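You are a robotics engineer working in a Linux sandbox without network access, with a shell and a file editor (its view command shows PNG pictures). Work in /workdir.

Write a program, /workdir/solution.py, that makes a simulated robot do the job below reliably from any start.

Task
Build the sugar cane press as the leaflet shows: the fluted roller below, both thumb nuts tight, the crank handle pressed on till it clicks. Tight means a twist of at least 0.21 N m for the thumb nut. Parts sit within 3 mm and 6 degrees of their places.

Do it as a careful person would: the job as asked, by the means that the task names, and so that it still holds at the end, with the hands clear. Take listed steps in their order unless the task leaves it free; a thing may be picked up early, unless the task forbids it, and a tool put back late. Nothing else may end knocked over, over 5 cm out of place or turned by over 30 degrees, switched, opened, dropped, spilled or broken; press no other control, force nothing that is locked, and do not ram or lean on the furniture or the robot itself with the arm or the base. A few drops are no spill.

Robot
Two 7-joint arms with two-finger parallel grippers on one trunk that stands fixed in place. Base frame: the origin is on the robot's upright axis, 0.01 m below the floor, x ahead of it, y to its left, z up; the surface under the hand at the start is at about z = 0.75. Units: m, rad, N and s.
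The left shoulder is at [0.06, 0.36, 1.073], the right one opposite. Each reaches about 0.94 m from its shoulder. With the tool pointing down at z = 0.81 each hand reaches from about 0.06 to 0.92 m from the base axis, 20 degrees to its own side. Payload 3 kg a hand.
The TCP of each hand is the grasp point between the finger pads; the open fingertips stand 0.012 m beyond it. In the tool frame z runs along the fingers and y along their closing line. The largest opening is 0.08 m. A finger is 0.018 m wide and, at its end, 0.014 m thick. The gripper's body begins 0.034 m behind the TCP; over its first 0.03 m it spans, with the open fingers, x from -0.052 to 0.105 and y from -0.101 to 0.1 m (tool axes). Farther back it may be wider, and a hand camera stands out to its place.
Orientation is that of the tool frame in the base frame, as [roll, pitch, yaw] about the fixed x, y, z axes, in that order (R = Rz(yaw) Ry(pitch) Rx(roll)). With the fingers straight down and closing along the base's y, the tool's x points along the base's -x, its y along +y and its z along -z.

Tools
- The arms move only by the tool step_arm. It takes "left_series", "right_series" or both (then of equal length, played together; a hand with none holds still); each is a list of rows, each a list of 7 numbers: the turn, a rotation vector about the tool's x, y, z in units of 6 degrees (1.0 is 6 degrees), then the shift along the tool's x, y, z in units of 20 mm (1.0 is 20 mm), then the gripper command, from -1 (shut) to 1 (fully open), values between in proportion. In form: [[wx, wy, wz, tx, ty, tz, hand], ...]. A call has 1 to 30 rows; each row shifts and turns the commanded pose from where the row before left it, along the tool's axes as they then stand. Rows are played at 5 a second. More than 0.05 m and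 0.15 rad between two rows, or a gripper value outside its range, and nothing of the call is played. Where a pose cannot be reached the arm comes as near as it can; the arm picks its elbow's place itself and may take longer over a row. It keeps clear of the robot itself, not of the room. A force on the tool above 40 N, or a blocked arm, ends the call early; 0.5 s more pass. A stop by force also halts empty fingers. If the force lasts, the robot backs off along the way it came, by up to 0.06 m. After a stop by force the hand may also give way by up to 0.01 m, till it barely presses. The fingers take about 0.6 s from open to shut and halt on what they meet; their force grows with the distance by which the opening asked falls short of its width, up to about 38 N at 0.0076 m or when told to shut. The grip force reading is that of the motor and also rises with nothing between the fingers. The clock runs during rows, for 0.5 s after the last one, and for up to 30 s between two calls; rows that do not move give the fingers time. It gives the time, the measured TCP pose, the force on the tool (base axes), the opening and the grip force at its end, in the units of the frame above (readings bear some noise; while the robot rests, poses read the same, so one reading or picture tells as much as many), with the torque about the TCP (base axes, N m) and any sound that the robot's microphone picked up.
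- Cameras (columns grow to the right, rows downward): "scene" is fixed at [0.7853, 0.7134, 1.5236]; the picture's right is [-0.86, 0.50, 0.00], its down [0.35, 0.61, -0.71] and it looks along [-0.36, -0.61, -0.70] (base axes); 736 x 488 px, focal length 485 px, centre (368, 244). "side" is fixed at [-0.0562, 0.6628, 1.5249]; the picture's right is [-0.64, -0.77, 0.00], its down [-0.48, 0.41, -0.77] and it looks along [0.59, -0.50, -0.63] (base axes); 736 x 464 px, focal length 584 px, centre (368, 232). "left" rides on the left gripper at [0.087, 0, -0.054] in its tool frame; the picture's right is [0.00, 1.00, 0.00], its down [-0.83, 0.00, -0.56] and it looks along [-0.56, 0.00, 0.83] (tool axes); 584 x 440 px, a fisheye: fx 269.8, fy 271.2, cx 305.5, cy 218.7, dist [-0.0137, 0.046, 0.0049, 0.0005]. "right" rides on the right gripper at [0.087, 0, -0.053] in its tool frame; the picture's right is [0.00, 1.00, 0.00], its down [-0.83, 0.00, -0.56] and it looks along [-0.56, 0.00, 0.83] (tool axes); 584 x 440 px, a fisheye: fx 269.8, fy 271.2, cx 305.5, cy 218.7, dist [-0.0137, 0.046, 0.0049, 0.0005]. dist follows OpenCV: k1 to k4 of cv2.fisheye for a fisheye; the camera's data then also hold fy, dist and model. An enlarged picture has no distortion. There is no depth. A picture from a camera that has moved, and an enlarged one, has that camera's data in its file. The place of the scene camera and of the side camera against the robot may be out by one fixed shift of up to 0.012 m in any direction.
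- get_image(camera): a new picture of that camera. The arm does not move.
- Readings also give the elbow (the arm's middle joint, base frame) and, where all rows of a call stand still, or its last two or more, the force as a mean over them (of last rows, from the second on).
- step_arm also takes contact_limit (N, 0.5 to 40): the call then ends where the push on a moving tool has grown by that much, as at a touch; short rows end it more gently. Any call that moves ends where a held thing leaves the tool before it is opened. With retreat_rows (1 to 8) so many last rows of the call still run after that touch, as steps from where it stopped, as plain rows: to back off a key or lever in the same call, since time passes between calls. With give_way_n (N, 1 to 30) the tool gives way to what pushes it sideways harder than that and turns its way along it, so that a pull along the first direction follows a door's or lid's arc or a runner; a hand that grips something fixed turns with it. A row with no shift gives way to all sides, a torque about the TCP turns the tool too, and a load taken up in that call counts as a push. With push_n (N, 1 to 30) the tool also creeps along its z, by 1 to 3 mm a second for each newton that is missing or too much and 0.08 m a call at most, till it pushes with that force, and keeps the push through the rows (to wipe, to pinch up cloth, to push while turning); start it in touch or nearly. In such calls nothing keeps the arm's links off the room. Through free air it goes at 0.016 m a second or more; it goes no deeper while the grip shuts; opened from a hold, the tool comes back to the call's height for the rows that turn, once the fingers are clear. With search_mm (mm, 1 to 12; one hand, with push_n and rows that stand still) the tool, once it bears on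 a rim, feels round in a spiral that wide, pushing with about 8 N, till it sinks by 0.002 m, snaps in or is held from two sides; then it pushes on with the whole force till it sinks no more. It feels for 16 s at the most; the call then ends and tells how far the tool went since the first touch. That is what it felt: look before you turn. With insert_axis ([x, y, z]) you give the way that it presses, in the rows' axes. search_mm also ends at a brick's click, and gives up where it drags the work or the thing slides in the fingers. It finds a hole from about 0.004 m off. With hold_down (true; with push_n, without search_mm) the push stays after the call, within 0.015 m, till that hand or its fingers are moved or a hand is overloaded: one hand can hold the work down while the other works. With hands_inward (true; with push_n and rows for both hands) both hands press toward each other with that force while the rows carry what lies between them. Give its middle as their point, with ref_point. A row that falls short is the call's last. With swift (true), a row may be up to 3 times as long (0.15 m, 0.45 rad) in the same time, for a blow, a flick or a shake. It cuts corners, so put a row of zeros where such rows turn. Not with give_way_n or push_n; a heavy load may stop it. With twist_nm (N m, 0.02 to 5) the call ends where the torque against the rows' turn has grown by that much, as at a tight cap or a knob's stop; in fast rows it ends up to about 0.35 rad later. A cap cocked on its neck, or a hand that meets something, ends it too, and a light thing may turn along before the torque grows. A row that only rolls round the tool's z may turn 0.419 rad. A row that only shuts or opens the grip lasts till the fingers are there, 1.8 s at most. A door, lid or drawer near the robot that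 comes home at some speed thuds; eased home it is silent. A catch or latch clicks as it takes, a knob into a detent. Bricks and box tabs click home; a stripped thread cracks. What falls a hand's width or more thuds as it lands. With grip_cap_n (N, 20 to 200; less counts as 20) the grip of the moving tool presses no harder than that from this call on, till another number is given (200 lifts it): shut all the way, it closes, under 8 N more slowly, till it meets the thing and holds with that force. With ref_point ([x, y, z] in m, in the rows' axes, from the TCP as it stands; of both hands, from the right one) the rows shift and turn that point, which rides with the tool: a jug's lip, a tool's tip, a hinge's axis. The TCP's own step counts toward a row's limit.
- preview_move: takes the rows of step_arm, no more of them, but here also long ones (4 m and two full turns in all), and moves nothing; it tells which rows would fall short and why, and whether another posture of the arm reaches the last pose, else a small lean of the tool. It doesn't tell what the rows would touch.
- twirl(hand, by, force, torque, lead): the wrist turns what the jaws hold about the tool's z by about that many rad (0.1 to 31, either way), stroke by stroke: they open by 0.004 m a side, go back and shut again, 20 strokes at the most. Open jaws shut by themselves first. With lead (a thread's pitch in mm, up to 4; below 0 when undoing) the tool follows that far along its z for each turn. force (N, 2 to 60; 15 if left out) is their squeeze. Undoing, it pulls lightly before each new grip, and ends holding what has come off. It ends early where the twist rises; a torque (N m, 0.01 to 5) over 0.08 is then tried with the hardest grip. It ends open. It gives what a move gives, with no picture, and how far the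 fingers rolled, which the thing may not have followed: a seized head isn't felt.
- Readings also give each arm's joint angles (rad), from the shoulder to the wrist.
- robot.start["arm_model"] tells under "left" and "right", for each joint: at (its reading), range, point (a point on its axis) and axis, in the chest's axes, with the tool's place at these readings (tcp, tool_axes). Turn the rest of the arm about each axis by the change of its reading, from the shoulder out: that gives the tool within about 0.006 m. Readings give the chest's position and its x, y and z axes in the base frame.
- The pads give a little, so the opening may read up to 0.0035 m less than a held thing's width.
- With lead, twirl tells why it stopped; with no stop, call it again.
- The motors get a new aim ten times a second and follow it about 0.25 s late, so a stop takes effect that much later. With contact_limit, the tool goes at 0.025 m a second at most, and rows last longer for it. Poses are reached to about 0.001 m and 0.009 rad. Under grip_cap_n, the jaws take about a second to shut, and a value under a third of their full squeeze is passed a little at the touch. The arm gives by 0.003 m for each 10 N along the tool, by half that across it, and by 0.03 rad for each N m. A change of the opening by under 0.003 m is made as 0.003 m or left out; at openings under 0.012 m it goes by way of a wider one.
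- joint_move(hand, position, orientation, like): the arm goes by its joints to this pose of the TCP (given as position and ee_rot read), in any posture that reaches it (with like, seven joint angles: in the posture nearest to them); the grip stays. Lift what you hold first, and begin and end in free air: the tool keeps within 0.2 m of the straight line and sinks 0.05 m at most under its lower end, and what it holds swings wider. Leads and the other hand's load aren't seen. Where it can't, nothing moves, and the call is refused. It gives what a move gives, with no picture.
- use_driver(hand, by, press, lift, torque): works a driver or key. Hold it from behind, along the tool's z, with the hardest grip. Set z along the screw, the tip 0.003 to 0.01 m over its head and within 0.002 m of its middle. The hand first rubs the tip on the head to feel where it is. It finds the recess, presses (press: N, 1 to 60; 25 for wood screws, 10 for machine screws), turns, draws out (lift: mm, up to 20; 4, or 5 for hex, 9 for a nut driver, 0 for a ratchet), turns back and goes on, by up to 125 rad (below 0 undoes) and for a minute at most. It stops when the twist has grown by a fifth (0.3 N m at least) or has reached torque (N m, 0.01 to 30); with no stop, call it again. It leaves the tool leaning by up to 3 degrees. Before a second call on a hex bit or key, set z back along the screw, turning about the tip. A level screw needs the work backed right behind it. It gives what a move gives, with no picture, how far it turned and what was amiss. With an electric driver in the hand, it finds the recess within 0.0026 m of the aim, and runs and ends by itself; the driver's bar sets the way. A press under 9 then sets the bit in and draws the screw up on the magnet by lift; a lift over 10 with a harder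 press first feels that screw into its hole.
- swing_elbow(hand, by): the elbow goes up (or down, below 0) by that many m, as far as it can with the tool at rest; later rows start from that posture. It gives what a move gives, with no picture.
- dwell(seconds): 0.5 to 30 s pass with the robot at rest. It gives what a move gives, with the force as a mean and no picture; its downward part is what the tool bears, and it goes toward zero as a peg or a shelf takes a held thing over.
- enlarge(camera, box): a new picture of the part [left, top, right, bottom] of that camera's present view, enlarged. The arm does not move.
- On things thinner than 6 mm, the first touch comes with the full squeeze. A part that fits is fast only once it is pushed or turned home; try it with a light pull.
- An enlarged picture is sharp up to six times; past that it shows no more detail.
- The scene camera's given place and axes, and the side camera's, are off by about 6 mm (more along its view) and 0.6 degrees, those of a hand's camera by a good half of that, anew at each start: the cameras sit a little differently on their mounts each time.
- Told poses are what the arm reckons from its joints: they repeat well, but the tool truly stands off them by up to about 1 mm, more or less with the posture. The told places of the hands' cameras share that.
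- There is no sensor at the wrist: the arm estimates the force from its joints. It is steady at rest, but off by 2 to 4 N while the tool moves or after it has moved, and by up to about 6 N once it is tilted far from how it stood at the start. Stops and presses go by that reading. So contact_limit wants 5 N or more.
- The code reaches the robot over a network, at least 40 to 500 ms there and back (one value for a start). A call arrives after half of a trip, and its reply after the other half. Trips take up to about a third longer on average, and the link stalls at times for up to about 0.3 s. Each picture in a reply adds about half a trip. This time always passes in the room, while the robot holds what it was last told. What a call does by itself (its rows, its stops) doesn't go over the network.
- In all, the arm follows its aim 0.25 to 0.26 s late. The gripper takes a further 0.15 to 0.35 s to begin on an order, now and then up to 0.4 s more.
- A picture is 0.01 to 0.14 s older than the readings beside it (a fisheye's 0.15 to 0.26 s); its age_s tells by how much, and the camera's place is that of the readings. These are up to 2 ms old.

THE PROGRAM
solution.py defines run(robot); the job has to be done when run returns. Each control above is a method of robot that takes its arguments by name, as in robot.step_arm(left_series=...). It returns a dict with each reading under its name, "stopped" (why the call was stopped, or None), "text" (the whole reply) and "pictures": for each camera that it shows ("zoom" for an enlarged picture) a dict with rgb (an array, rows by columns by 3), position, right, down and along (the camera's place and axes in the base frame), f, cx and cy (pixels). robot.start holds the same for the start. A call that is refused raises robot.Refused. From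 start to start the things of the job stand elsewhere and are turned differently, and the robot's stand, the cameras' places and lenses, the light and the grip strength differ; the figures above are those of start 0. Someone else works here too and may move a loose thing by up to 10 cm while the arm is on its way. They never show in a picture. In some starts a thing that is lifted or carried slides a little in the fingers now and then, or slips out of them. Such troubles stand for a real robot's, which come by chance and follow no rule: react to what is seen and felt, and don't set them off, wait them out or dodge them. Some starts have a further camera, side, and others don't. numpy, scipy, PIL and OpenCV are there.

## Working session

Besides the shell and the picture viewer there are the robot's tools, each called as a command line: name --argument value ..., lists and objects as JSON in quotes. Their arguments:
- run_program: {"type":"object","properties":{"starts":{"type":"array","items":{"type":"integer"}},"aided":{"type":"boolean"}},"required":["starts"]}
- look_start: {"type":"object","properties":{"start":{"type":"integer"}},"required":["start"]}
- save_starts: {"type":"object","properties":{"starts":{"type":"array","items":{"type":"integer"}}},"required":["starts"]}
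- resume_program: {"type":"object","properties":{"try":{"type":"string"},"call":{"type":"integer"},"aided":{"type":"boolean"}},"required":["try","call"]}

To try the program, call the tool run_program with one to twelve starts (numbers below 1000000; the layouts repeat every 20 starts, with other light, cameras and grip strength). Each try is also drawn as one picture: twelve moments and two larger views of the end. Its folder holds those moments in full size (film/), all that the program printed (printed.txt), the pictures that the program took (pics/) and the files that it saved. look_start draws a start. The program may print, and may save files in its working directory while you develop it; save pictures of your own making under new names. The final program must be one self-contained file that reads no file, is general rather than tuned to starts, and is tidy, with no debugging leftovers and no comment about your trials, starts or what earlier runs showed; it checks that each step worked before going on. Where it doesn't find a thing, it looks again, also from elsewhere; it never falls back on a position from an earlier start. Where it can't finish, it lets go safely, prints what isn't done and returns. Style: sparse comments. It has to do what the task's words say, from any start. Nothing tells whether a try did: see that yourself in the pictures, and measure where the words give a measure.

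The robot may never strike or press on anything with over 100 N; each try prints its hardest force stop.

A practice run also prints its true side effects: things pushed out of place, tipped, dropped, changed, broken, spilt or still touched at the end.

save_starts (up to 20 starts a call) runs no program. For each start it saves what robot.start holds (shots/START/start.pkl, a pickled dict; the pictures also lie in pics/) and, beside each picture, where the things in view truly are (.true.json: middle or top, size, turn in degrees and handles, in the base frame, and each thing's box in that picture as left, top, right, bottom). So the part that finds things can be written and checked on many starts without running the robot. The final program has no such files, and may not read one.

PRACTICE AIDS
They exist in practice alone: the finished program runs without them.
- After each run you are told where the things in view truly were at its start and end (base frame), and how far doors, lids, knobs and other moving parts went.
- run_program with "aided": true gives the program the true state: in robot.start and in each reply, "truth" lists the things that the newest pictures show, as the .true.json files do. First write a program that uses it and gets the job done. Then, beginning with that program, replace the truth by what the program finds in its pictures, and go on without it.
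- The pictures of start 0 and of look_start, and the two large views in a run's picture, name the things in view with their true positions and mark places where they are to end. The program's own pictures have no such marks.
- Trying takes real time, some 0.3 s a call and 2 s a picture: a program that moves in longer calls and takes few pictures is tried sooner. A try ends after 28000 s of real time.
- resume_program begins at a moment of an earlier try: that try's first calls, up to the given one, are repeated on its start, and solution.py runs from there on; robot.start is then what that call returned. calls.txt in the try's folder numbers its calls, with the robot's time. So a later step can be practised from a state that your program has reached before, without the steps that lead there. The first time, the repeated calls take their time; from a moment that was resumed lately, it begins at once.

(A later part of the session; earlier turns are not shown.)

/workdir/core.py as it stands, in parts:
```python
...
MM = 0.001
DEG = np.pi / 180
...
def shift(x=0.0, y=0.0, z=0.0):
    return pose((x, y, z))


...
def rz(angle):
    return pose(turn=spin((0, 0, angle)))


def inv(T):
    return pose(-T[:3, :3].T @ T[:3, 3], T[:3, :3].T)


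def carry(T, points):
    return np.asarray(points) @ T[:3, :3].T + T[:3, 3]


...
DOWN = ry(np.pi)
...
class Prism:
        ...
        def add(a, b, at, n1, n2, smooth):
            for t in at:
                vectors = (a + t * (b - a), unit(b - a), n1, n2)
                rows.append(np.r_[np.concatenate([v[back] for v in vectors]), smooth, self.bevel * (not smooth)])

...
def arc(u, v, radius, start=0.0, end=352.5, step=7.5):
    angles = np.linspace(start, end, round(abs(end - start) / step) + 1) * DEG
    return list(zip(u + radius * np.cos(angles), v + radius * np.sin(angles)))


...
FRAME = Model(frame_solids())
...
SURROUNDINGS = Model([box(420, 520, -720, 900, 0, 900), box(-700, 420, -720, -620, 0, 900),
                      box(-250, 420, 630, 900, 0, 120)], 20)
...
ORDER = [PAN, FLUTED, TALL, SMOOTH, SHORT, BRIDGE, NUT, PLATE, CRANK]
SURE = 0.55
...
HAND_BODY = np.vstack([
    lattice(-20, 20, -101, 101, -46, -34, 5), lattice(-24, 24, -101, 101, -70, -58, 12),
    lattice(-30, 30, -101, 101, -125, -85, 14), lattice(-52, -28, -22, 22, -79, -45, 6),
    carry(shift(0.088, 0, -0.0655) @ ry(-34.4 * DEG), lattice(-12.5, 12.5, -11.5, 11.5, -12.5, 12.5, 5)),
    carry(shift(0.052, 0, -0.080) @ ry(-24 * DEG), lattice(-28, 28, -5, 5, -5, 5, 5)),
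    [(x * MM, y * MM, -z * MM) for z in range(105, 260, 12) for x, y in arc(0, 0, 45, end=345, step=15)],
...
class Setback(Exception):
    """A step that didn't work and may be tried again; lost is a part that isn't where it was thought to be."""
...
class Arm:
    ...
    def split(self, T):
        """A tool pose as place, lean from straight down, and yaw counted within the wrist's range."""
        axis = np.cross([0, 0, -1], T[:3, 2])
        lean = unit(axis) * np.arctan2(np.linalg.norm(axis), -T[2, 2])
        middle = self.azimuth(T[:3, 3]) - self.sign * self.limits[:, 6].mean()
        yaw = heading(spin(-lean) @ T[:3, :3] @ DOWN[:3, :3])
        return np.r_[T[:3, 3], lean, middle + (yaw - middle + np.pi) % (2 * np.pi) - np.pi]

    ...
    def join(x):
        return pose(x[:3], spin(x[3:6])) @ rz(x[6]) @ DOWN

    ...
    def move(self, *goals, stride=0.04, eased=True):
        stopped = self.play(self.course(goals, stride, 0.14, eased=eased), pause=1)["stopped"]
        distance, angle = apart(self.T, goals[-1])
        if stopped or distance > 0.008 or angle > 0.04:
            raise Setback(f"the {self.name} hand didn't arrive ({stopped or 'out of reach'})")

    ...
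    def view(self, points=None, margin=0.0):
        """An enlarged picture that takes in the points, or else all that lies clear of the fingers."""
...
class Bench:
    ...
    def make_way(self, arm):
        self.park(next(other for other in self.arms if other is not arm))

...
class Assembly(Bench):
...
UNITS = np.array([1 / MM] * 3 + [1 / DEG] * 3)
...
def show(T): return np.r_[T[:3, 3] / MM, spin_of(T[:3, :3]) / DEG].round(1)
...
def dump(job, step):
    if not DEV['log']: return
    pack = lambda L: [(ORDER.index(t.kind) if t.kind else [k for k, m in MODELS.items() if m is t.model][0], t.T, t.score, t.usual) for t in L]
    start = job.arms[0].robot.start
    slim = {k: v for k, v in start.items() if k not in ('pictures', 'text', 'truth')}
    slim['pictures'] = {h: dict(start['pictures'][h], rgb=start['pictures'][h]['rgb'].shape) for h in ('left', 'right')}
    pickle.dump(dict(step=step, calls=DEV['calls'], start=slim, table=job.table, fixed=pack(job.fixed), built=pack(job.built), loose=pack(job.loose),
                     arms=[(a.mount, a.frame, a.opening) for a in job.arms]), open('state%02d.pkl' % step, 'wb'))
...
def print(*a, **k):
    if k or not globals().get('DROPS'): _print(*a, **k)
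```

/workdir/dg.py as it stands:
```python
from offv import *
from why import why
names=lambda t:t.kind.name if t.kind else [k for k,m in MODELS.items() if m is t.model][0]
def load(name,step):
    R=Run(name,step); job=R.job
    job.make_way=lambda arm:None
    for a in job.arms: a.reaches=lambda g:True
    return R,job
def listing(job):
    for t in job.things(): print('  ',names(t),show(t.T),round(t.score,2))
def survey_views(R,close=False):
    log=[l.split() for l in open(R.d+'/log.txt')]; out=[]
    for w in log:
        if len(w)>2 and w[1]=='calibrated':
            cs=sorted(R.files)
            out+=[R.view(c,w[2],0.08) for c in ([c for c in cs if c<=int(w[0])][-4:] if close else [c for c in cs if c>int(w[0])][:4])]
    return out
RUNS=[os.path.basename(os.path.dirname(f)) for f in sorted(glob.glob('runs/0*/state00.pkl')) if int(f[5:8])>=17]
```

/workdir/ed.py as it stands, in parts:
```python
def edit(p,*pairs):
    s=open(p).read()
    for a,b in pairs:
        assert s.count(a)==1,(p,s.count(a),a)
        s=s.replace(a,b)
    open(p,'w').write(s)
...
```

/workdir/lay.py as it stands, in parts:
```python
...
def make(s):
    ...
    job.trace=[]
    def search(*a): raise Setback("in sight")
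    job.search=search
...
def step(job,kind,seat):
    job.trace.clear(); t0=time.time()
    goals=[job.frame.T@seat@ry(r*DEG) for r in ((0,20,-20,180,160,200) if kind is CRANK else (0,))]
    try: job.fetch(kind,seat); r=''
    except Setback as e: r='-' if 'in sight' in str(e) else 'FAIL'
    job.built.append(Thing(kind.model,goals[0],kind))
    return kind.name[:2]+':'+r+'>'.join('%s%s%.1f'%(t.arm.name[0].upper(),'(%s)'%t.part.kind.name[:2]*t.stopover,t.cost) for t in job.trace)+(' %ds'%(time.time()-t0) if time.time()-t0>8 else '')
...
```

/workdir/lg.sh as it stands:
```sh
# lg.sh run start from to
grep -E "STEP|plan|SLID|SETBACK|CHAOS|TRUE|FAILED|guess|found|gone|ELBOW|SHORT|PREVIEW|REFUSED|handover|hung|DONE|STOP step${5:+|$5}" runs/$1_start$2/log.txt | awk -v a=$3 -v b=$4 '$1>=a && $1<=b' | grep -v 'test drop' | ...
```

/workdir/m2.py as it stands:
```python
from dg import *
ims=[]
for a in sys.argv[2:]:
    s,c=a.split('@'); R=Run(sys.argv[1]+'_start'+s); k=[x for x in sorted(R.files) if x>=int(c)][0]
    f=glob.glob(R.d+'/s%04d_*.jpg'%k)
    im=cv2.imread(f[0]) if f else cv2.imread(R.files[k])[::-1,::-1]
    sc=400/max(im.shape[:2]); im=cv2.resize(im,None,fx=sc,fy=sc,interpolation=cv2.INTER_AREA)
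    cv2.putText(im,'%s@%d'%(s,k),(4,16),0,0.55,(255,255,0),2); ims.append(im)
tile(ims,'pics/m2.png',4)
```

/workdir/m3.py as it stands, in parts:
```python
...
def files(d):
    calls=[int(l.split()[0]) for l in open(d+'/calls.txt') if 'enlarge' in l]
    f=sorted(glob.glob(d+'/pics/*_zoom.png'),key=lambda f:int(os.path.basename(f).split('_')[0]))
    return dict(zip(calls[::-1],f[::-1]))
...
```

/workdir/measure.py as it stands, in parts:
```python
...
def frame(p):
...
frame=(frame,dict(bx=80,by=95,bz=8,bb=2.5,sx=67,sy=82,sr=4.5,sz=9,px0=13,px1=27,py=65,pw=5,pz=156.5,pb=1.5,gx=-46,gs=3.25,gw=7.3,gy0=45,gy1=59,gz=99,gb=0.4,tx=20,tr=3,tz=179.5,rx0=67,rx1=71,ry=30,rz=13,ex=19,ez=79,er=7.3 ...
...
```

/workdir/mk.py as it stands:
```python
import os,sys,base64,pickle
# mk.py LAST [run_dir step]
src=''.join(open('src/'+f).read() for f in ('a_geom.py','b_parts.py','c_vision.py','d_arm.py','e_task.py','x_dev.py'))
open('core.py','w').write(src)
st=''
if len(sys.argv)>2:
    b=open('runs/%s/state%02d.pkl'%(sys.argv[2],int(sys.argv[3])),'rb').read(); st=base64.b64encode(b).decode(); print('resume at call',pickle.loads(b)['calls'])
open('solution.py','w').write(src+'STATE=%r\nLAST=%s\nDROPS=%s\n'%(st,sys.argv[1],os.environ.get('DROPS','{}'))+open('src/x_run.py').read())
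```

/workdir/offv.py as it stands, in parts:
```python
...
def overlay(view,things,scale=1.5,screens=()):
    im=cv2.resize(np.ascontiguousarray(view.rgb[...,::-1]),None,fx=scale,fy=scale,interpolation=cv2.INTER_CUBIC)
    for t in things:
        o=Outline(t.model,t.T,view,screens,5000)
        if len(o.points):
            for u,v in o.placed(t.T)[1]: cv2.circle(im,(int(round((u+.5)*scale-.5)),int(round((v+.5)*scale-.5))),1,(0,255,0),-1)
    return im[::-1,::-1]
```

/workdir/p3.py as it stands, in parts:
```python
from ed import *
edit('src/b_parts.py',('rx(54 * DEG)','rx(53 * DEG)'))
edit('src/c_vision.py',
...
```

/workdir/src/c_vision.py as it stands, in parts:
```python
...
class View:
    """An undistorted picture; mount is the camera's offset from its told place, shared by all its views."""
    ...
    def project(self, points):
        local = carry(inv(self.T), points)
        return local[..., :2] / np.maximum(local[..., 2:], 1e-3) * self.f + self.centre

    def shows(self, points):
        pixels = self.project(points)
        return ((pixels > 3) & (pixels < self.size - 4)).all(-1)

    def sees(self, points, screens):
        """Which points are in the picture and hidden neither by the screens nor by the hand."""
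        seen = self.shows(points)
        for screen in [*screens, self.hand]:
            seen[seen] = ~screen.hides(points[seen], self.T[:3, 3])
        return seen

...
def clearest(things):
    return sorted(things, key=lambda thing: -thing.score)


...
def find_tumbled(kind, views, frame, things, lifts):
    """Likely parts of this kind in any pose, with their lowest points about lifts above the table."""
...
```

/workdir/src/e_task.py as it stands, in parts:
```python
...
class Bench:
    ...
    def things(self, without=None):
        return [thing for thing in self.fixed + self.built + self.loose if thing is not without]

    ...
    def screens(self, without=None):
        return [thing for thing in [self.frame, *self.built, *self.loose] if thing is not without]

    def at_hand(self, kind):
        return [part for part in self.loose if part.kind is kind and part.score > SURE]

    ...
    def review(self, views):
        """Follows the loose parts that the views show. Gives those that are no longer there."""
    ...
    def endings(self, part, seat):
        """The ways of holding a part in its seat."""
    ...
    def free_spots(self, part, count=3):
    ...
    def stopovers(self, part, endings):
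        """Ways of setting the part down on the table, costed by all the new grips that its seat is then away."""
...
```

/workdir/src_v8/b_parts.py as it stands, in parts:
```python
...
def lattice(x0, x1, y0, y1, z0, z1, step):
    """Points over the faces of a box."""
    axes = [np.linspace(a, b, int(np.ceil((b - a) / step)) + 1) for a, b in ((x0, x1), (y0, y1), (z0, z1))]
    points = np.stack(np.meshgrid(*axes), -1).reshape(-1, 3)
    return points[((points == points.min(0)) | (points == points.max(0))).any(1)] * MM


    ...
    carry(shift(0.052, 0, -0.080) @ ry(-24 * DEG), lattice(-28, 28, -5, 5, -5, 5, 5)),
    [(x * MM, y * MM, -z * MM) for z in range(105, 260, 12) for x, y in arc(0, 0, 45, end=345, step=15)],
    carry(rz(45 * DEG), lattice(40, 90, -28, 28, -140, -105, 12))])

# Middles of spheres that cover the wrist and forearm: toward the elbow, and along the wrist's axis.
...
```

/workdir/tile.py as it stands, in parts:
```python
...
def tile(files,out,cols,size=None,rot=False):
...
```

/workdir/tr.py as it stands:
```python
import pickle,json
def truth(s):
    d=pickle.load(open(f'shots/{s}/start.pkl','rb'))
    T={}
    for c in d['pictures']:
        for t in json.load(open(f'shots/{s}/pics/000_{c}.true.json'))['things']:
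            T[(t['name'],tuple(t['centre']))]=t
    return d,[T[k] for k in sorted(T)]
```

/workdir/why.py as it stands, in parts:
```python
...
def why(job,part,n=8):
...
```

View /workdir/pics/m2.png

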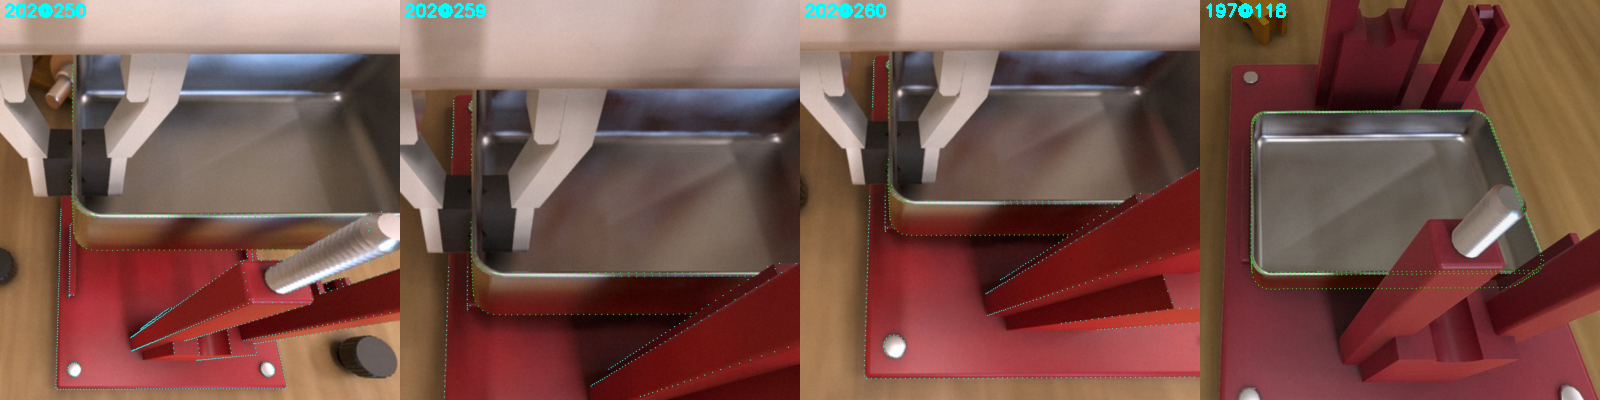

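```bash
cd /workdir && cat > t26.py <<'E'
from dg import *
import glob
rows=set()
for f in sorted(glob.glob('runs/03[0-9]*/log.txt')+glob.glob('runs/04*/log.txt')):
    d=os.path.dirname(f)
    if not os.path.exists(d+'/state00.pkl'): continue
    F=pickle.load(open(d+'/state00.pkl','rb'))['fixed'][0][1]
    plan=None; out=[]
    for l in open(f):
        if 'STEP 1' in l: break
        if ' plan ' in l: plan=None if 'stop' in l else [l,0,0]; out.append(plan)
        if plan and 'lowered' in l: plan[1]=1
        if plan and 'STOP step' in l and 'held thing' not in l: plan[2]=1
    for p in out:
        if not p or not p[1]: continue
        x=np.array(re.findall(r'\[(.*?)\]',p[0])[1].split(),float)/np.r_[UNITS,1/DEG]
        T=Arm.join(x); P=carry(inv(T)@F,FRAME.point)/MM
        Q=P[P[:,2]<-100]; q=Q[np.hypot(*Q[:,:2].T).argmin()]
        loc=inv(F)@T
        rows.add((round(np.hypot(*q[:2])),p[2],p[0].split()[2][0],tuple((q/3).round().astype(int)*3),round(loc[0,3]/MM/4)*4,round(loc[1,3]/MM/4)*4,round(np.arcsin(loc[1,2])/DEG/7)*7,round(loc[1,0]),d[5:] if p[2] else ''))
for r in sorted(rows)[:24]: print(r[0],'BLOCK' if r[1] else '',r[2],[int(v) for v in r[3]],*r[4:])
E
python3 t26.py
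```

```text
53  l [-39, -36, -141] 64 12 14 1 
54  l [-39, -36, -141] 64 12 14 1 
54  r [-39, -36, -141] 64 12 14 1 
54 BLOCK r [-39, -36, -141] 64 12 14 1 041_start202
57  l [-45, -36, -132] 64 0 7 1 
58  l [-45, -39, -132] 64 0 7 1 
58  l [-42, -39, -132] 64 0 7 1 
58 BLOCK l [45, -39, -132] 64 0 -7 1 041_start197
60  l [-48, -36, -99] 64 -12 0 1 
60  r [48, -36, -114] -64 -12 0 -1 
60  r [48, -36, -111] -64 -12 0 -1 
60  r [48, -36, -111] 64 12 0 1 
60  r [48, -36, -102] -64 -12 0 -1 
60  r [48, -36, -99] -64 -12 0 -1 
60 BLOCK r [48, -36, -99] -64 -12 0 -1 040_start243
61  r [48, -36, -114] -64 -12 0 -1 
61  r [48, -36, -111] -64 -12 0 -1 
61  r [48, -36, -111] 64 12 0 1 
61  r [48, -36, -102] -64 -12 0 -1 
61  r [48, -36, -102] 64 12 0 1 
61  r [48, -36, -99] -64 -12 0 -1 
67  l [-57, -39, -135] 64 12 7 1 
70  l [-60, -36, -99] 64 0 0 1 
70  r [-60, -36, -99] 64 0 0 1 
```

```bash
cd /workdir && python3 mk.py 12 && cat core.py > solution.py && cat >> solution.py <<'E'
def run(robot):
    job = Assembly(robot); out = []
    cam = robot.start['pictures']['scene']; eye = np.array(cam['position']); A = np.c_[cam['right'], cam['down'], cam['along']]
    for arm in job.arms:
        job.make_way(arm)
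        for yaw in (-90, -45, 0, 45, 90, 135):
            T = shift(0.62, 0.3, 1.2) @ rz((yaw + (60 if arm.name == 'right' else -75)) * DEG) @ DOWN
            try: arm.move(T)
            except Setback as e: print(e)
            p = (carry(arm.T, [0, 0, -0.11]) - eye) @ A; u, v = p[:2] / p[2] * cam['f'] + [cam['cx'], cam['cy']]; r = 0.15 / p[2] * cam['f']
            pic = robot.enlarge(camera='scene', box=[int(max(x, 0)) for x in (u - r, v - r, u + r, v + r)])['pictures']['zoom']
            out.append((arm.name, yaw, arm.T, pic))
    pickle.dump(out, open('hand.pkl', 'wb'))
E
python3 - <<'E'
import numpy as np
e=np.array([0.7853, 0.7134, 1.5236]);A=np.c_[[-0.86, 0.50, 0.00],[0.35, 0.61, -0.71],[-0.36, -0.61, -0.70]]
for P in ([0.62,0.3,1.31],[0.58,0.25,1.2],[0.55,0.2,1.15]):
    p=(P-e)@A; print(p[:2]/p[2]*485+[368,244],0.15/p[2]*485)
E
sed -i 's/shift(0.62, 0.3, 1.2) @ rz((yaw/shift(0.55, 0.2, 1.04) @ rz((yaw/' solution.py
```

```text
[300.12763605  77.45496117] 157.73999245449934
[322.13517704 140.21900628] 124.76376345819425
[328.03064898 148.18226666] 110.32723588948772
```

run_program --starts '[0]' --aided true

```text
start 0: the program ran to its end; ended at 41 s after 27 calls; force stops 0; side effects: none; picture: runs/042_start0/film.png
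truly, at the start (base frame, m): juice pan middle [0.348, 0.279, 0.764], turned 4.0 degrees; fluted roller middle [0.557, -0.274, 0.781], turned -180.0 degrees; smooth roller middle [0.639, -0.247, 0.781], turned -177.0 degrees; tall block middle [0.331, 0.085, 0.776], turned -156.0 degrees; short block middle [0.356, 0.153, 0.761], turned 25.0 degrees; tall block middle [0.438, 0.405, 0.776], turned 157.0 degrees; short block middle [0.528, 0.49, 0.761], turned 61.0 degrees; top bridge middle [0.559, 0.25, 0.763], turned 171.0 degrees; feed plate middle [0.539, 0.38, 0.806], turned -105.0 degrees; thumb nut middle [0.428, -0.368, 0.76], turned -51.0 degrees; thumb nut middle [0.545, -0.143, 0.76], turned -168.0 degrees; crank handle middle [0.415, -0.225, 0.762], turned 25.0 degrees; cane press leaflet middle [0.826, -0.058, 0.882], turned -84.0 degrees; plate rest middle [0.539, 0.38, 0.762], turned -105.0 degrees; roller rest middle [0.597, -0.252, 0.756], turned -84.0 degrees
truly, at the end (base frame, m): juice pan middle [0.348, 0.279, 0.764], turned 4.0 degrees; fluted roller middle [0.557, -0.274, 0.781], turned -180.0 degrees; smooth roller middle [0.639, -0.247, 0.781], turned -177.0 degrees; tall block middle [0.331, 0.085, 0.776], turned -156.0 degrees; short block middle [0.356, 0.153, 0.761], turned 25.0 degrees; tall block middle [0.438, 0.405, 0.776], turned 157.0 degrees; short block middle [0.528, 0.49, 0.761], turned 61.0 degrees; top bridge middle [0.559, 0.25, 0.763], turned 171.0 degrees; feed plate middle [0.539, 0.38, 0.806], turned -105.0 degrees; thumb nut middle [0.428, -0.368, 0.76], turned -51.0 degrees; thumb nut middle [0.545, -0.143, 0.76], turned -168.0 degrees; crank handle middle [0.415, -0.225, 0.762], turned 25.0 degrees; plate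 rest middle [0.539, 0.38, 0.762], turned -105.0 degrees; cane press leaflet middle [0.826, -0.058, 0.882], turned -84.0 degrees
```

```bash
cd /workdir && cat > t27.py <<'E'
from dg import *
ims=[]
for name,yaw,T,pic in pickle.load(open('runs/042_start0/hand.pkl','rb')):
    if (name,yaw) not in [('right',y) for y in (-90,-45,0,45,90,135)]+[('left',-90),('left',0)]: continue
    v=View(pic,np.zeros(6),None); s=400/max(pic['rgb'].shape[:2])
    im=cv2.resize(np.ascontiguousarray(pic['rgb'][...,::-1]),None,fx=s,fy=s,interpolation=cv2.INTER_AREA)
    for u,w in v.project(carry(T,HAND_BODY[HAND_BODY[:,2]<-0.08])): cv2.circle(im,(int(u*s),int(w*s)),0,(0,200,0),-1)
    for q,c in (((48,-36,-105),(0,0,255)),((45,-39,-132),(0,0,255)),((-39,-36,-141),(255,0,0))):
        u,w=v.project(carry(T,np.array(q)*MM)); cv2.circle(im,(int(u*s),int(w*s)),2,c,-1)
    cv2.putText(im,'%s %d'%(name,yaw),(4,16),0,0.55,(255,255,0),2); ims.append(im)
tile(ims,'pics/hand2.png',4)
E
python3 t27.py
```

```text
(no output)
```

View /workdir/pics/hand2.png

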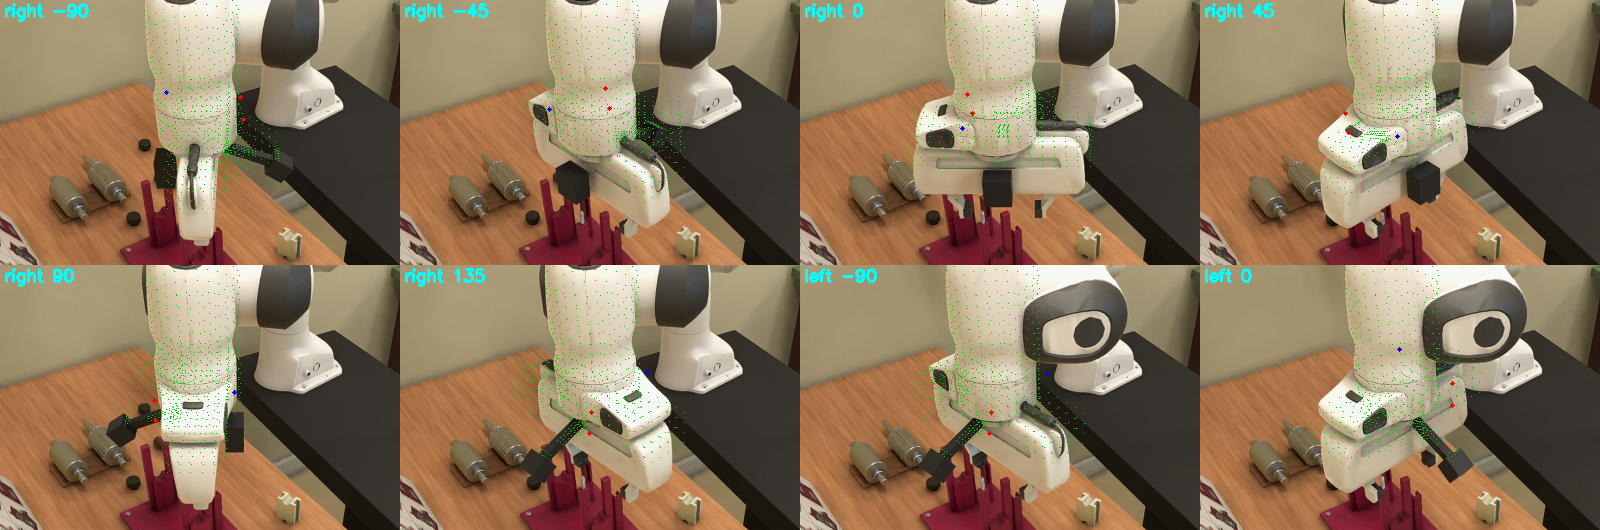

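```bash
cd /workdir && cat > /tmp/e.py <<'E'
from ed import *
edit('src/b_parts.py',
("""    [(x * MM, y * MM, -z * MM) for z in range(105, 260, 12) for x, y in arc(0, 0, 45, end=345, step=15)],
    carry(rz(45 * DEG), lattice(40, 90, -28, 28, -140, -105, 12))])
""","""    lattice(-41, 41, -50, -20, -150, -102, 12), lattice(-35, 35, -90, -62, -138, -102, 12),
    [np.multiply((*p, -z), MM) for z in range(105, 260, 12) for p in arc(0, 0, 45 + 5 * (z > 160), end=345, step=15)]])
"""))
E
PYTHONPATH=. python3 /tmp/e.py; python3 mk.py 12; sed -i "s/for y in (-90,-45,0,45,90,135)\]+\[('left',-90),('left',0)\]/for y in (0,90,135)]/; s/s=400/s=760/; s/ims.append(im)/ims.append(im[:430,150:610])/; s/HAND_BODY\[HAND_BODY\[:,2\]<-0.08\]/HAND_BODY/" t27.py; python3 t27.py
```

```text
(no output)
```

View /workdir/pics/hand2.png

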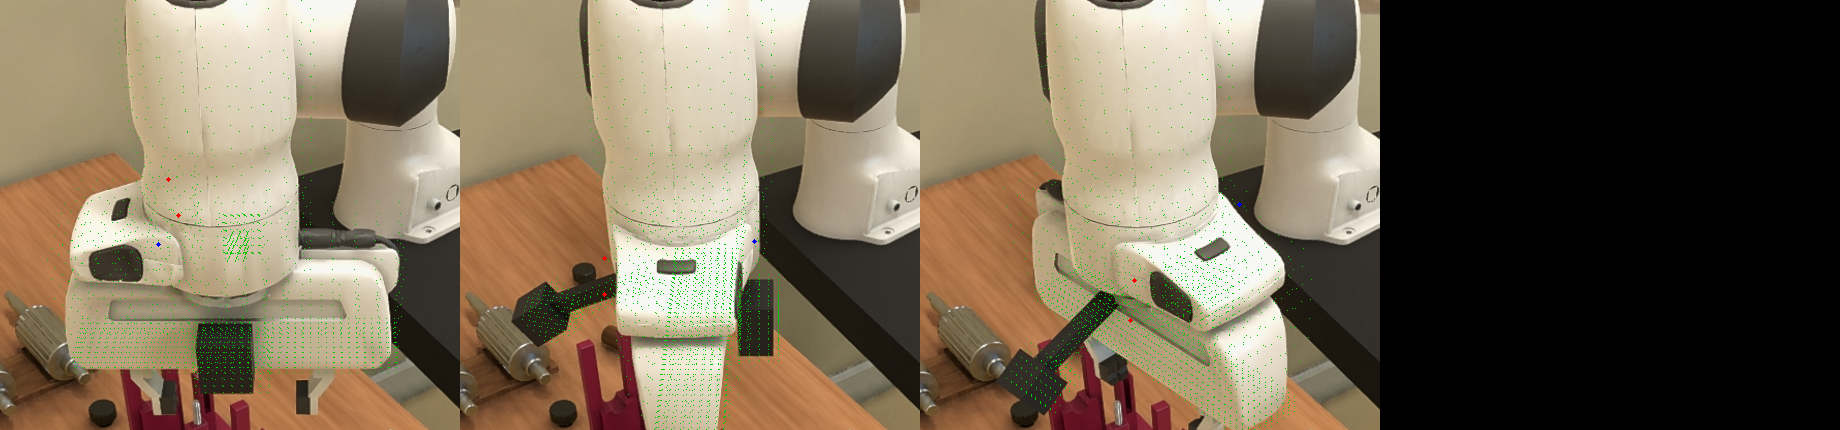

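```bash
cd /workdir && sed -i 's/lattice(-41, 41, -50, -20, -150, -102, 12)/lattice(-44, 44, -44, -20, -150, -102, 12)/; s/lattice(-35, 35, -90, -62, -138, -102, 12)/lattice(-36, 36, -90, -56, -138, -102, 12)/' src/b_parts.py && python3 mk.py 12 && export OMP_NUM_THREADS=1 OPENBLAS_NUM_THREADS=1 && (python3 lay.py 0 1 2 3 4 5 6 7 8 9 > l0.txt & python3 lay.py 10 11 12 13 14 15 16 17 18 19 > l1.txt; wait; cat l0.txt l1.txt)
```

```text
0 ju:R0.5 fl:L0.2 ta:R0.4 ta:L1.4 sm:R0.0 sh:R0.4 sh:L0.5 to:R0.3 th:R0.6 th:R0.8 fe:L0.8 cr:L0.3
1 ju:R0.6 fl:R0.9 ta:L0.3 ta:R0.3 sm:R0.3 sh:L0.5 sh:L0.7 to:R0.6 th:R0.8 th:R0.8 fe:L0.7 cr:R1.0
2 ju:R0.5 fl:R0.4 ta:L0.4 ta:L(ta)2.3>R0.3 sm:R0.1 sh:R0.4 sh:L0.6 to:R0.3 th:R0.8 th:R0.8 fe:R0.7 cr:L0.5
3 ju:R0.5 fl:R0.4 ta:L0.3 ta:R0.3 sm:R0.3 sh:R0.4 sh:L0.5 to:R0.3 th:R0.8 th:R0.8 fe:L0.7 cr:R0.8
4 ju:R0.8 fl:R0.5 ta:L(ta)2.5>L0.3 15s ta:L(ta)2.6>R0.3 sm:R0.2 sh:L0.4 sh:L0.6 to:R0.3 th:R0.6 th:R0.8 fe:R0.7 cr:R0.8
5 ju:L0.9 fl:L0.2 ta:R0.4 ta:R0.3 sm:L0.1 sh:R0.4 sh:R(sh)2.9>R0.4 10s to:L0.7 th:R0.6 th:R0.8 fe:L0.7 cr:L0.8
6 ju:R0.5 fl:L0.2 ta:L0.4 ta:L0.3 sm:L0.3 sh:R0.4 sh:R0.6 to:L0.3 th:R0.5 th:R0.8 fe:L0.7 cr:L(cr)2.9>R0.4 9s
7 ju:R0.5 fl:R0.5 ta:L0.3 ta:R0.3 sm:R0.2 sh:L0.4 sh:R0.6 to:R0.7 th:R0.8 th:R0.8 fe:R0.7 cr:R0.9
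8 ju:L0.6 fl:R0.2 ta:L0.3 ta:R0.3 sm:R0.0 sh:L0.4 sh:L0.8 to:R0.5 th:R0.8 th:R(th)3.2>R0.4 8s fe:L0.7 cr:R0.8
9 ju:R0.3 fl:R0.1 ta:L0.3 ta:R0.3 sm:R0.0 sh:L0.4 sh:R0.4 to:R0.4 th:R0.6 th:R0.8 fe:R0.7 cr:R0.6
10 ju:R0.7 fl:R0.2 ta:L0.3 ta:R0.3 sm:R0.0 sh:R0.4 sh:L0.5 to:R0.3 th:R0.4 th:R0.8 fe:L0.7 cr:R0.8
11 ju:R0.5 fl:R0.6 ta:L0.3 ta:L0.4 sm:R0.2 sh:L0.4 sh:L(sh)2.5>L0.4 9s to:R0.3 th:R0.8 th:R0.8 fe:R0.7 cr:R0.8
12 ju:R0.5 fl:R0.5 ta:L0.5 ta:L0.4 sm:R0.1 sh:R0.4 sh:L0.5 to:R0.3 th:R0.9 th:R0.9 fe:R0.7 cr:R0.9
13 ju:R0.5 fl:R0.5 ta:L0.5 ta:R0.3 sm:R0.1 sh:L0.5 sh:R(sh)2.5>R0.4 10s to:R0.3 th:R0.4 th:R0.8 fe:L0.7 cr:R0.9
14 ju:R0.5 fl:R0.2 ta:L0.3 ta:R0.3 sm:R0.0 sh:L0.4 sh:L0.9 to:R0.3 th:R0.7 th:R0.8 fe:L0.7 cr:R0.7
15 ju:L0.4 fl:L0.6 ta:L0.3 ta:R0.3 sm:R0.5 sh:L0.4 sh:L0.6 to:R0.4 th:R0.7 th:R0.8 fe:R0.7 cr:L1.2
16 ju:R0.4 fl:R0.2 ta:R0.3 ta:R(ta)3.4>R0.3 sm:R0.4 sh:R0.5 sh:R0.5 to:L(to)2.9>R0.3 th:R0.6 th:R0.8 fe:R0.7 cr:R0.5
17 ju:R0.8 fl:R0.8 ta:L0.4 ta:R0.6 sm:R0.3 sh:L0.5 sh:R0.6 to:R0.5 th:R0.6 th:R0.8 fe:R0.7 cr:L0.3
18 ju:R0.5 fl:R0.5 ta:L0.3 ta:L0.4 sm:R0.2 sh:L0.4 sh:R0.6 to:R0.3 th:R0.6 th:R1.5 fe:R0.7 cr:R0.9
19 ju:R0.6 fl:R0.8 ta:L0.4 ta:R0.3 sm:R0.3 sh:R0.5 sh:L0.8 to:R(to)2.3>R0.3 th:R0.6 th:R1.2 fe:R0.7 cr:R1.0
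```

```bash
cd /workdir && cat > t28.py <<'E'
from dg import *
# t28.py run step kind x y lastcall...
R,job=load(sys.argv[1],int(sys.argv[2])); kind=globals()[sys.argv[3]]; F=job.frame.T
P=carry(F,[float(sys.argv[4])*MM,float(sys.argv[5])*MM,0.012]); ims=[]
def hand_of(c):
    p=json.load(open(R.files[c][:-3]+'json'))
    return p
for spec in sys.argv[6:]:
    last,hand,n=spec.split(':'); cs=[c for c in sorted(R.files) if c<=int(last)][-int(n):]
    views=[R.view(c,dict(r='right',l='left')[hand],0.08) for c in cs]
    vis=[bool(v.sees(P[None],job.screens())[0]) for v in views]
    job.review(views); t=time.time()
    known=[t for t in job.things() if t.model is not SURROUNDINGS and (not t.kind or t.score>SURE)]
    f=clearest(find_tumbled(kind,views,F,known,[0.004]))
    near=[p for p in f if np.linalg.norm(p.middle-P)<0.012]
    print(spec,vis,'%.0fs'%(time.time()-t),*[(round(p.score,2),(carry(inv(F),p.middle)/MM).round().tolist()) for p in f[:1]+near[:1]],flush=True)
    for v in views:
        if v.shows(P[None])[0]:
            im=overlay(v,[],1)[::-1,::-1].copy(); u,w=v.project(P).astype(int); cv2.circle(im,(int(u),int(w)),30,(0,255,0),1); s=400/max(im.shape[:2]); ims.append(cv2.resize(im[::-1,::-1],None,fx=s,fy=s,interpolation=cv2.INTER_AREA))
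tile(ims[:8],'pics/m2.png',4)
E
python3 t28.py 040_start245 6 SHORT 114 94 1198:r:4 1221:l:4 1234:r:4 1247:l:4 1269:r:4 1283:l:4
```

```text
1198:r:4 [True, True, False, False] 23s (np.float64(0.53), [-8.0, -262.0, 75.0])
1221:l:4 [True, True, False, False] 24s (np.float64(0.44), [71.0, 164.0, 42.0])
1234:r:4 [True, True, False, False] 22s (np.float64(0.44), [-24.0, -260.0, 58.0])
1247:l:4 [True, True, False, False] 20s (np.float64(0.56), [78.0, -3.0, 30.0])
1269:r:4 [True, True, False, False] 23s (np.float64(0.35), [128.0, -48.0, 19.0])
1283:l:4 [True, True, True, True] 25s (np.float64(0.45), [-253.0, -27.0, 23.0])
```

View /workdir/pics/m2.png

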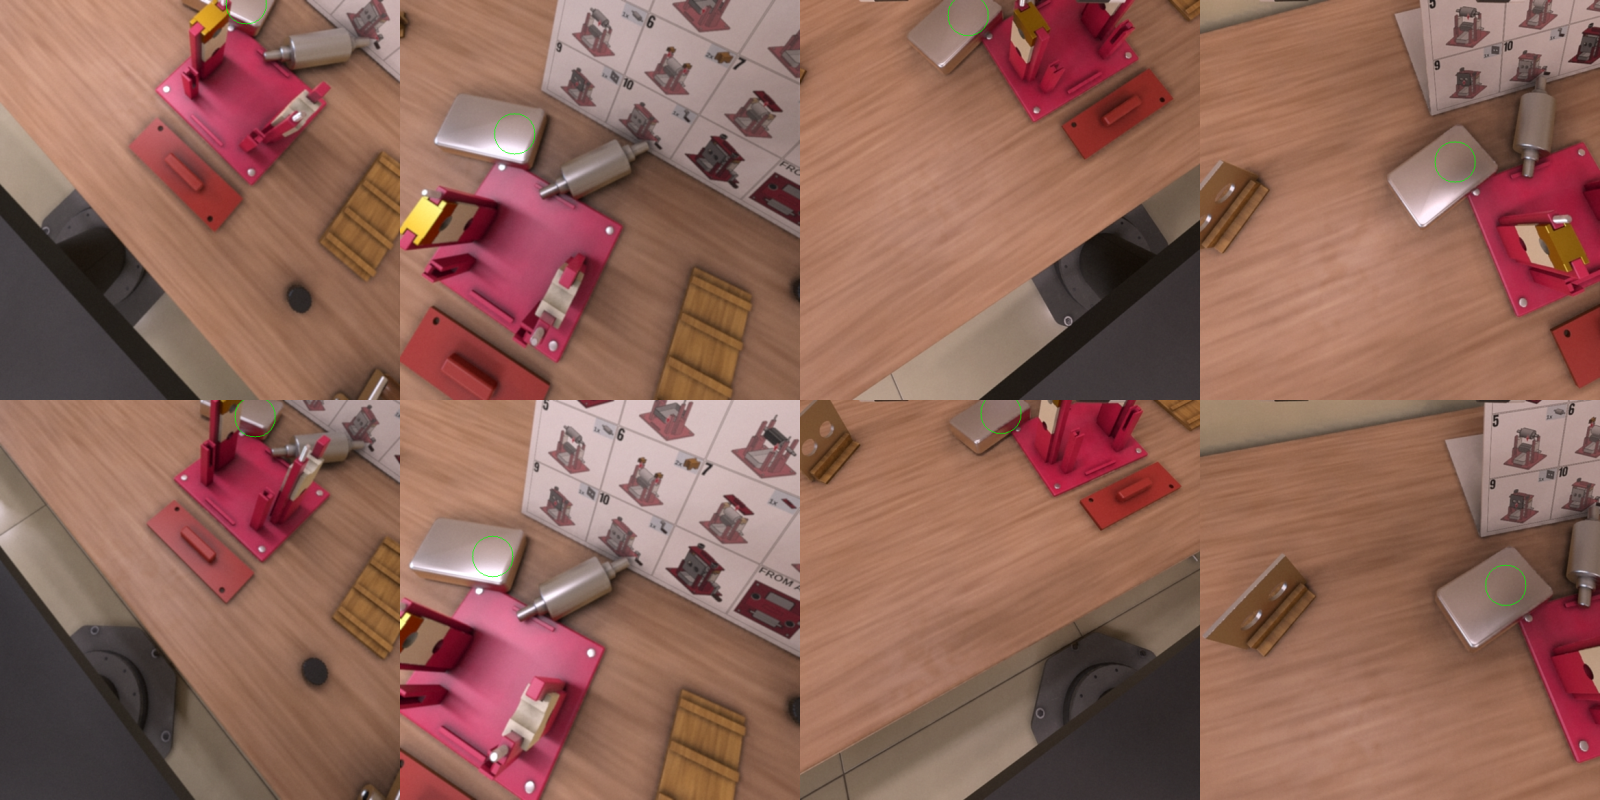

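```bash
cd /workdir && bash lg.sh 040 253 530 700 | head -24; bash lg.sh 040 241 725 860 sighted | head -40; python3 m2.py 040 253@541 253@544 241@741 241@744
```

```text
 532 guess short block 0.7 [ 31.2 14.6 51.4 12.9 -21.5 -7.1]
 541 found short block [ 0.3 16.4 61.3 125.9 3. -125.9] 0.57
 541 SETBACK the short block can't be taken as it seems to lie
 550 guess short block 0.6 [ 51.9 -13.9 58.5 -124.9 5. 124.9]
 559 found short block [-25.3 16.8 57. -4.6 77.1 -0.9] 0.68
 559 SETBACK the short block can't be taken as it seems to lie
 568 guess short block 0.6 [ 27.2 -19.7 66.2 68.9 69.9 69.9]
 586 guess short block 0.49 [ -21.4 17.1 102.6 -125.8 3.2 125.8]
 607 guess short block 0.63 [23.5 10.1 51.4 -2.3 90. 2.3]
 630 guess short block 0.67 [ 32.1 11.5 45.6 1.8 126.5 126.5]
 653 guess short block 0.43 [ 54.5 -31.1 55.8 67.4 -72.1 -72.1]
 666 gone thumb nut 0.62
 666 guess short block 0.73 [25.6 32.1 69.6 72.3 64.4 64.4]
 688 gone short block 0.6
 688 guess short block 0.69 [164.6 127. -1. -0. -0. 82.4]
 732 STEP 9 thumb nut 1902.2 2809
 732 SETBACK the thumb nut can't be taken as it seems to lie
 742 guess thumb nut 0.83 [183.3 81. 19.5 165.9 68.6 0.5]
 751 found thumb nut [183.1 81. 19. 126.6 126.3 1.1] 0.79
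 751 SETBACK the thumb nut can't be taken as it seems to lie
 761 guess thumb nut 0.77 [183. 81.2 19.1 175. 31.6 2.4]
 770 found thumb nut [ 183.6 80.9 19.1 -167.4 -65. 2. ] 0.7
 770 SETBACK the thumb nut can't be taken as it seems to lie
 780 guess thumb nut 0.66 [182.9 81.1 19.8 54.5 169.6 -1. ]
 789 found thumb nut [ 183.1 80.8 19.6 -24.6 -177.1 0.8] 0.63
 789 SETBACK the thumb nut can't be taken as it seems to lie
 799 guess thumb nut 0.58 [183. 80.9 19.3 158.4 83.7 1.5]
 820 guess thumb nut 0.94 [178.4 70.5 26.5 0. -0. 4.4]
 843 guess thumb nut 0.68 [ 60.3 28. 40.3 34. -52. -104.2]
```

View /workdir/pics/m2.png

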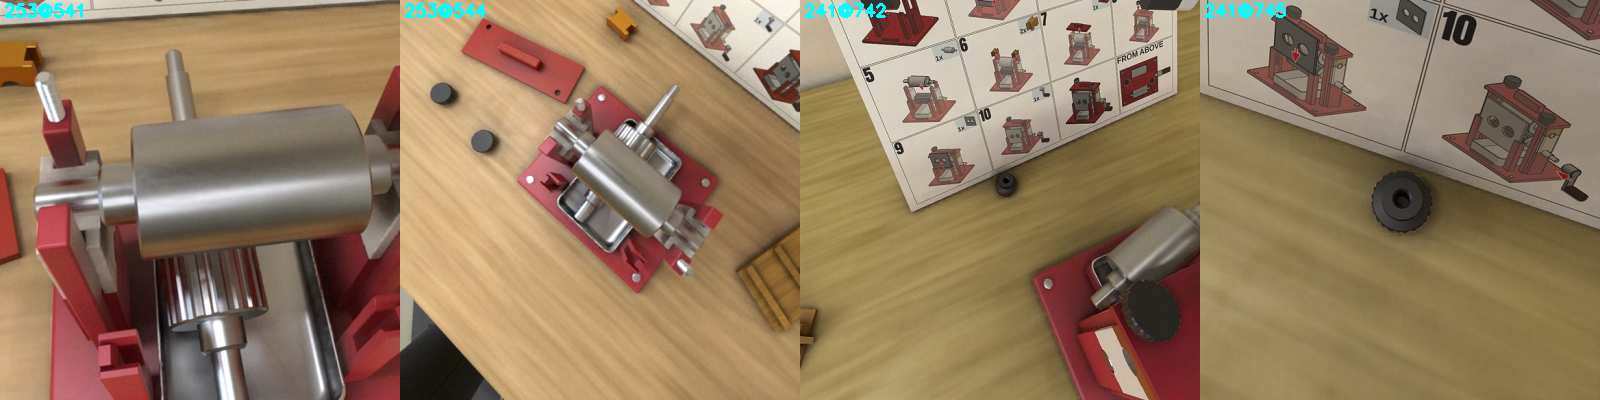

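```bash
cd /workdir && ls runs/040_*/state[0-9][0-9][0-9]*.pkl | sed -E 's/runs.040_start//; s/.state/@/; s/.pkl//' | tr '\n' ' '; export OMP_NUM_THREADS=1; cat > t29.py <<'E'
from dg import *
import lay
STEPS=[(k,s) for k in ORDER for s in k.seats]
seen=set()
for f in sorted(glob.glob('runs/03[3-9]_*/state[0-9][0-9][0-9]*.pkl')+glob.glob('runs/04*/state[0-9][0-9][0-9]*.pkl')):
    name,n=f.split('/')[1],int(f.split('state')[1][:-4])
    d=pickle.load(open(f,'rb')); key=(name,len(d['built']))
    if key in seen: continue
    seen.add(key)
    if len(seen)%2!=int(sys.argv[1]): continue
    R,job=load(name,n); job.trace=[]
    def search(*a): raise Setback("in sight")
    job.search=search
    def pick(t): job.trace.append(t); job.loose.remove(t.part)
    def put(t,goal): t.part.T=goal; job.loose.append(t.part)
    job.pick,job.put_down,job.hand_over=pick,put,lambda t:job.trace.append(t.onward)
    kind,seat=STEPS[len(job.built)]; p=job.at_hand(kind)[0]; L=inv(job.frame.T)@job.fixed[1].T; T=inv(job.frame.T)@p.T
    print(name,n,kind.name[:6],round(p.score,2),(carry(inv(job.frame.T),p.middle)/MM).round().astype(int),'y',T[:3,1].round(1),'z',T[:3,2].round(1),'leaf',round(L[0,3]/MM-96),lay.step(job,kind,seat),flush=True)
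E
(python3 t29.py 0 > o1.txt & python3 t29.py 1 > o2.txt; wait; sort o1.txt o2.txt | sed -E 's/ +/ /g')
```

```text
241@482 241@500 241@539 241@578 241@832 241@851 241@870 241@889 245@1091 245@1118 245@1176 245@1762 245@1781 245@1800 245@1819 251@327 253@1041 253@1514 253@1533 253@1552 253@1571 253@277 253@296 253@314 253@332 253@641 253@659 037_start226 421 tall b 0.62 [-7 8 38] y [-0.2 0.1 1. ] z [-0. -1. 0.1] leaf 224 ta:FAIL
037_start232 535 smooth 0.9 [69 -8 60] y [-1. 0.2 -0.2] z [-0.2 0.1 1. ] leaf 206 sm:FAIL 18s
037_start236 1196 crank 0.87 [ 40 -116 10] y [-0.6 -0.8 -0. ] z [-0. 0. -1.] leaf 203 cr:FAIL
037_start236 911 feed p 0.85 [-35 283 55] y [-0.3 1. 0. ] z [0. 0. 1.] leaf 203 fe:R0.7
039_start308 265 juice 0.85 [17 -2 25] y [0.1 1. 0. ] z [-0.1 0. 1. ] leaf 226 ju:R0.5
040_start241 482 smooth 0.86 [ 49 -13 55] y [-0.3 0.9 -0.2] z [0.2 0.2 1. ] leaf 201 sm:FAIL 8s
040_start241 832 thumb 0.87 [183 81 10] y [ 0.7 -0.7 -0. ] z [-0. -0. -1.] leaf 201 th:FAIL
040_start245 1091 smooth 0.87 [142 4 24] y [-0.6 0.8 0. ] z [0.5 0.3 0.8] leaf 166 sm:FAIL
040_start245 1762 top br 0.98 [-149 6 15] y [ 0.3 1. -0. ] z [ 0.6 -0.2 -0.8] leaf 166 to:FAIL
040_start251 327 tall b 0.65 [-140 11 28] y [-1. 0.1 0. ] z [0. 0. 1.] leaf 171 ta:FAIL
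040_start253 1041 short 0.61 [-8 22 27] y [-0. 1. -0.] z [1. 0. 0.2] leaf 202 sh:FAIL 9s
040_start253 1514 top br 0.91 [ 99 118 17] y [ 0.2 -1. 0. ] z [-0.6 -0.1 -0.8] leaf 202 to:FAIL
040_start253 277 fluted 0.82 [ 31 -23 46] y [-1. 0.1 -0.1] z [-0.2 -0.3 0.9] leaf 202 fl:FAIL
040_start253 641 short 0.86 [164 128 14] y [-1. 0.1 -0. ] z [-0. 0. 1.] leaf 202 sh:FAIL 9s
```

```bash
cd /workdir && cat > t30.py <<'E'
from dg import *
STEPS=[(k,s) for k in ORDER for s in k.seats]
for a in sys.argv[1:]:
    name,n=a.split('@'); R,job=load(name,int(n)); kind,seat=STEPS[len(job.built)]; p=job.at_hand(kind)[0]
    e=job.endings(p,seat); s=job.stopovers(p,e)
    print(a,'frame',show(job.frame.T)[[0,1,5]],'endings',len(e),'stopovers',len(s),'holds',len({w.hold for w in s}),'of',len(kind.moving),'spots',len(list(job.free_spots(p))))
    why(job,p,4)
E
python3 t30.py 040_start245@1762 040_start253@1514 040_start251@327 040_start241@832 | sed -E 's/np.float64//g; s/ +/ /g' | grep -v any
```

```text
040_start245@1762 frame [498. -50.3 -3. ] endings 29 stopovers 222 holds 37 of 111 spots 3Traceback (most recent call last):
  File "/workdir/t30.py", line 7, in <module>
    why(job,p,4)
    ~~~^^^^^^^^^
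  File "/workdir/why.py", line 12, in why
    E=job.effort([T for h,T in P]); names=lambda t:t.kind.name[:5] if t.kind else [k for k,m in MODELS.items() if m is t.model][0][:5]
  File "/workdir/core.py", line 1467, in effort
    fair = fair & (poses[..., 2, 2] < -0.55) & (np.abs(poses[..., 2, 1]) < 0.55)
                   ~~~~~^^^^^^^^^^^
IndexError: too many indices for array: array is 1-dimensional, but 2 were indexed
```

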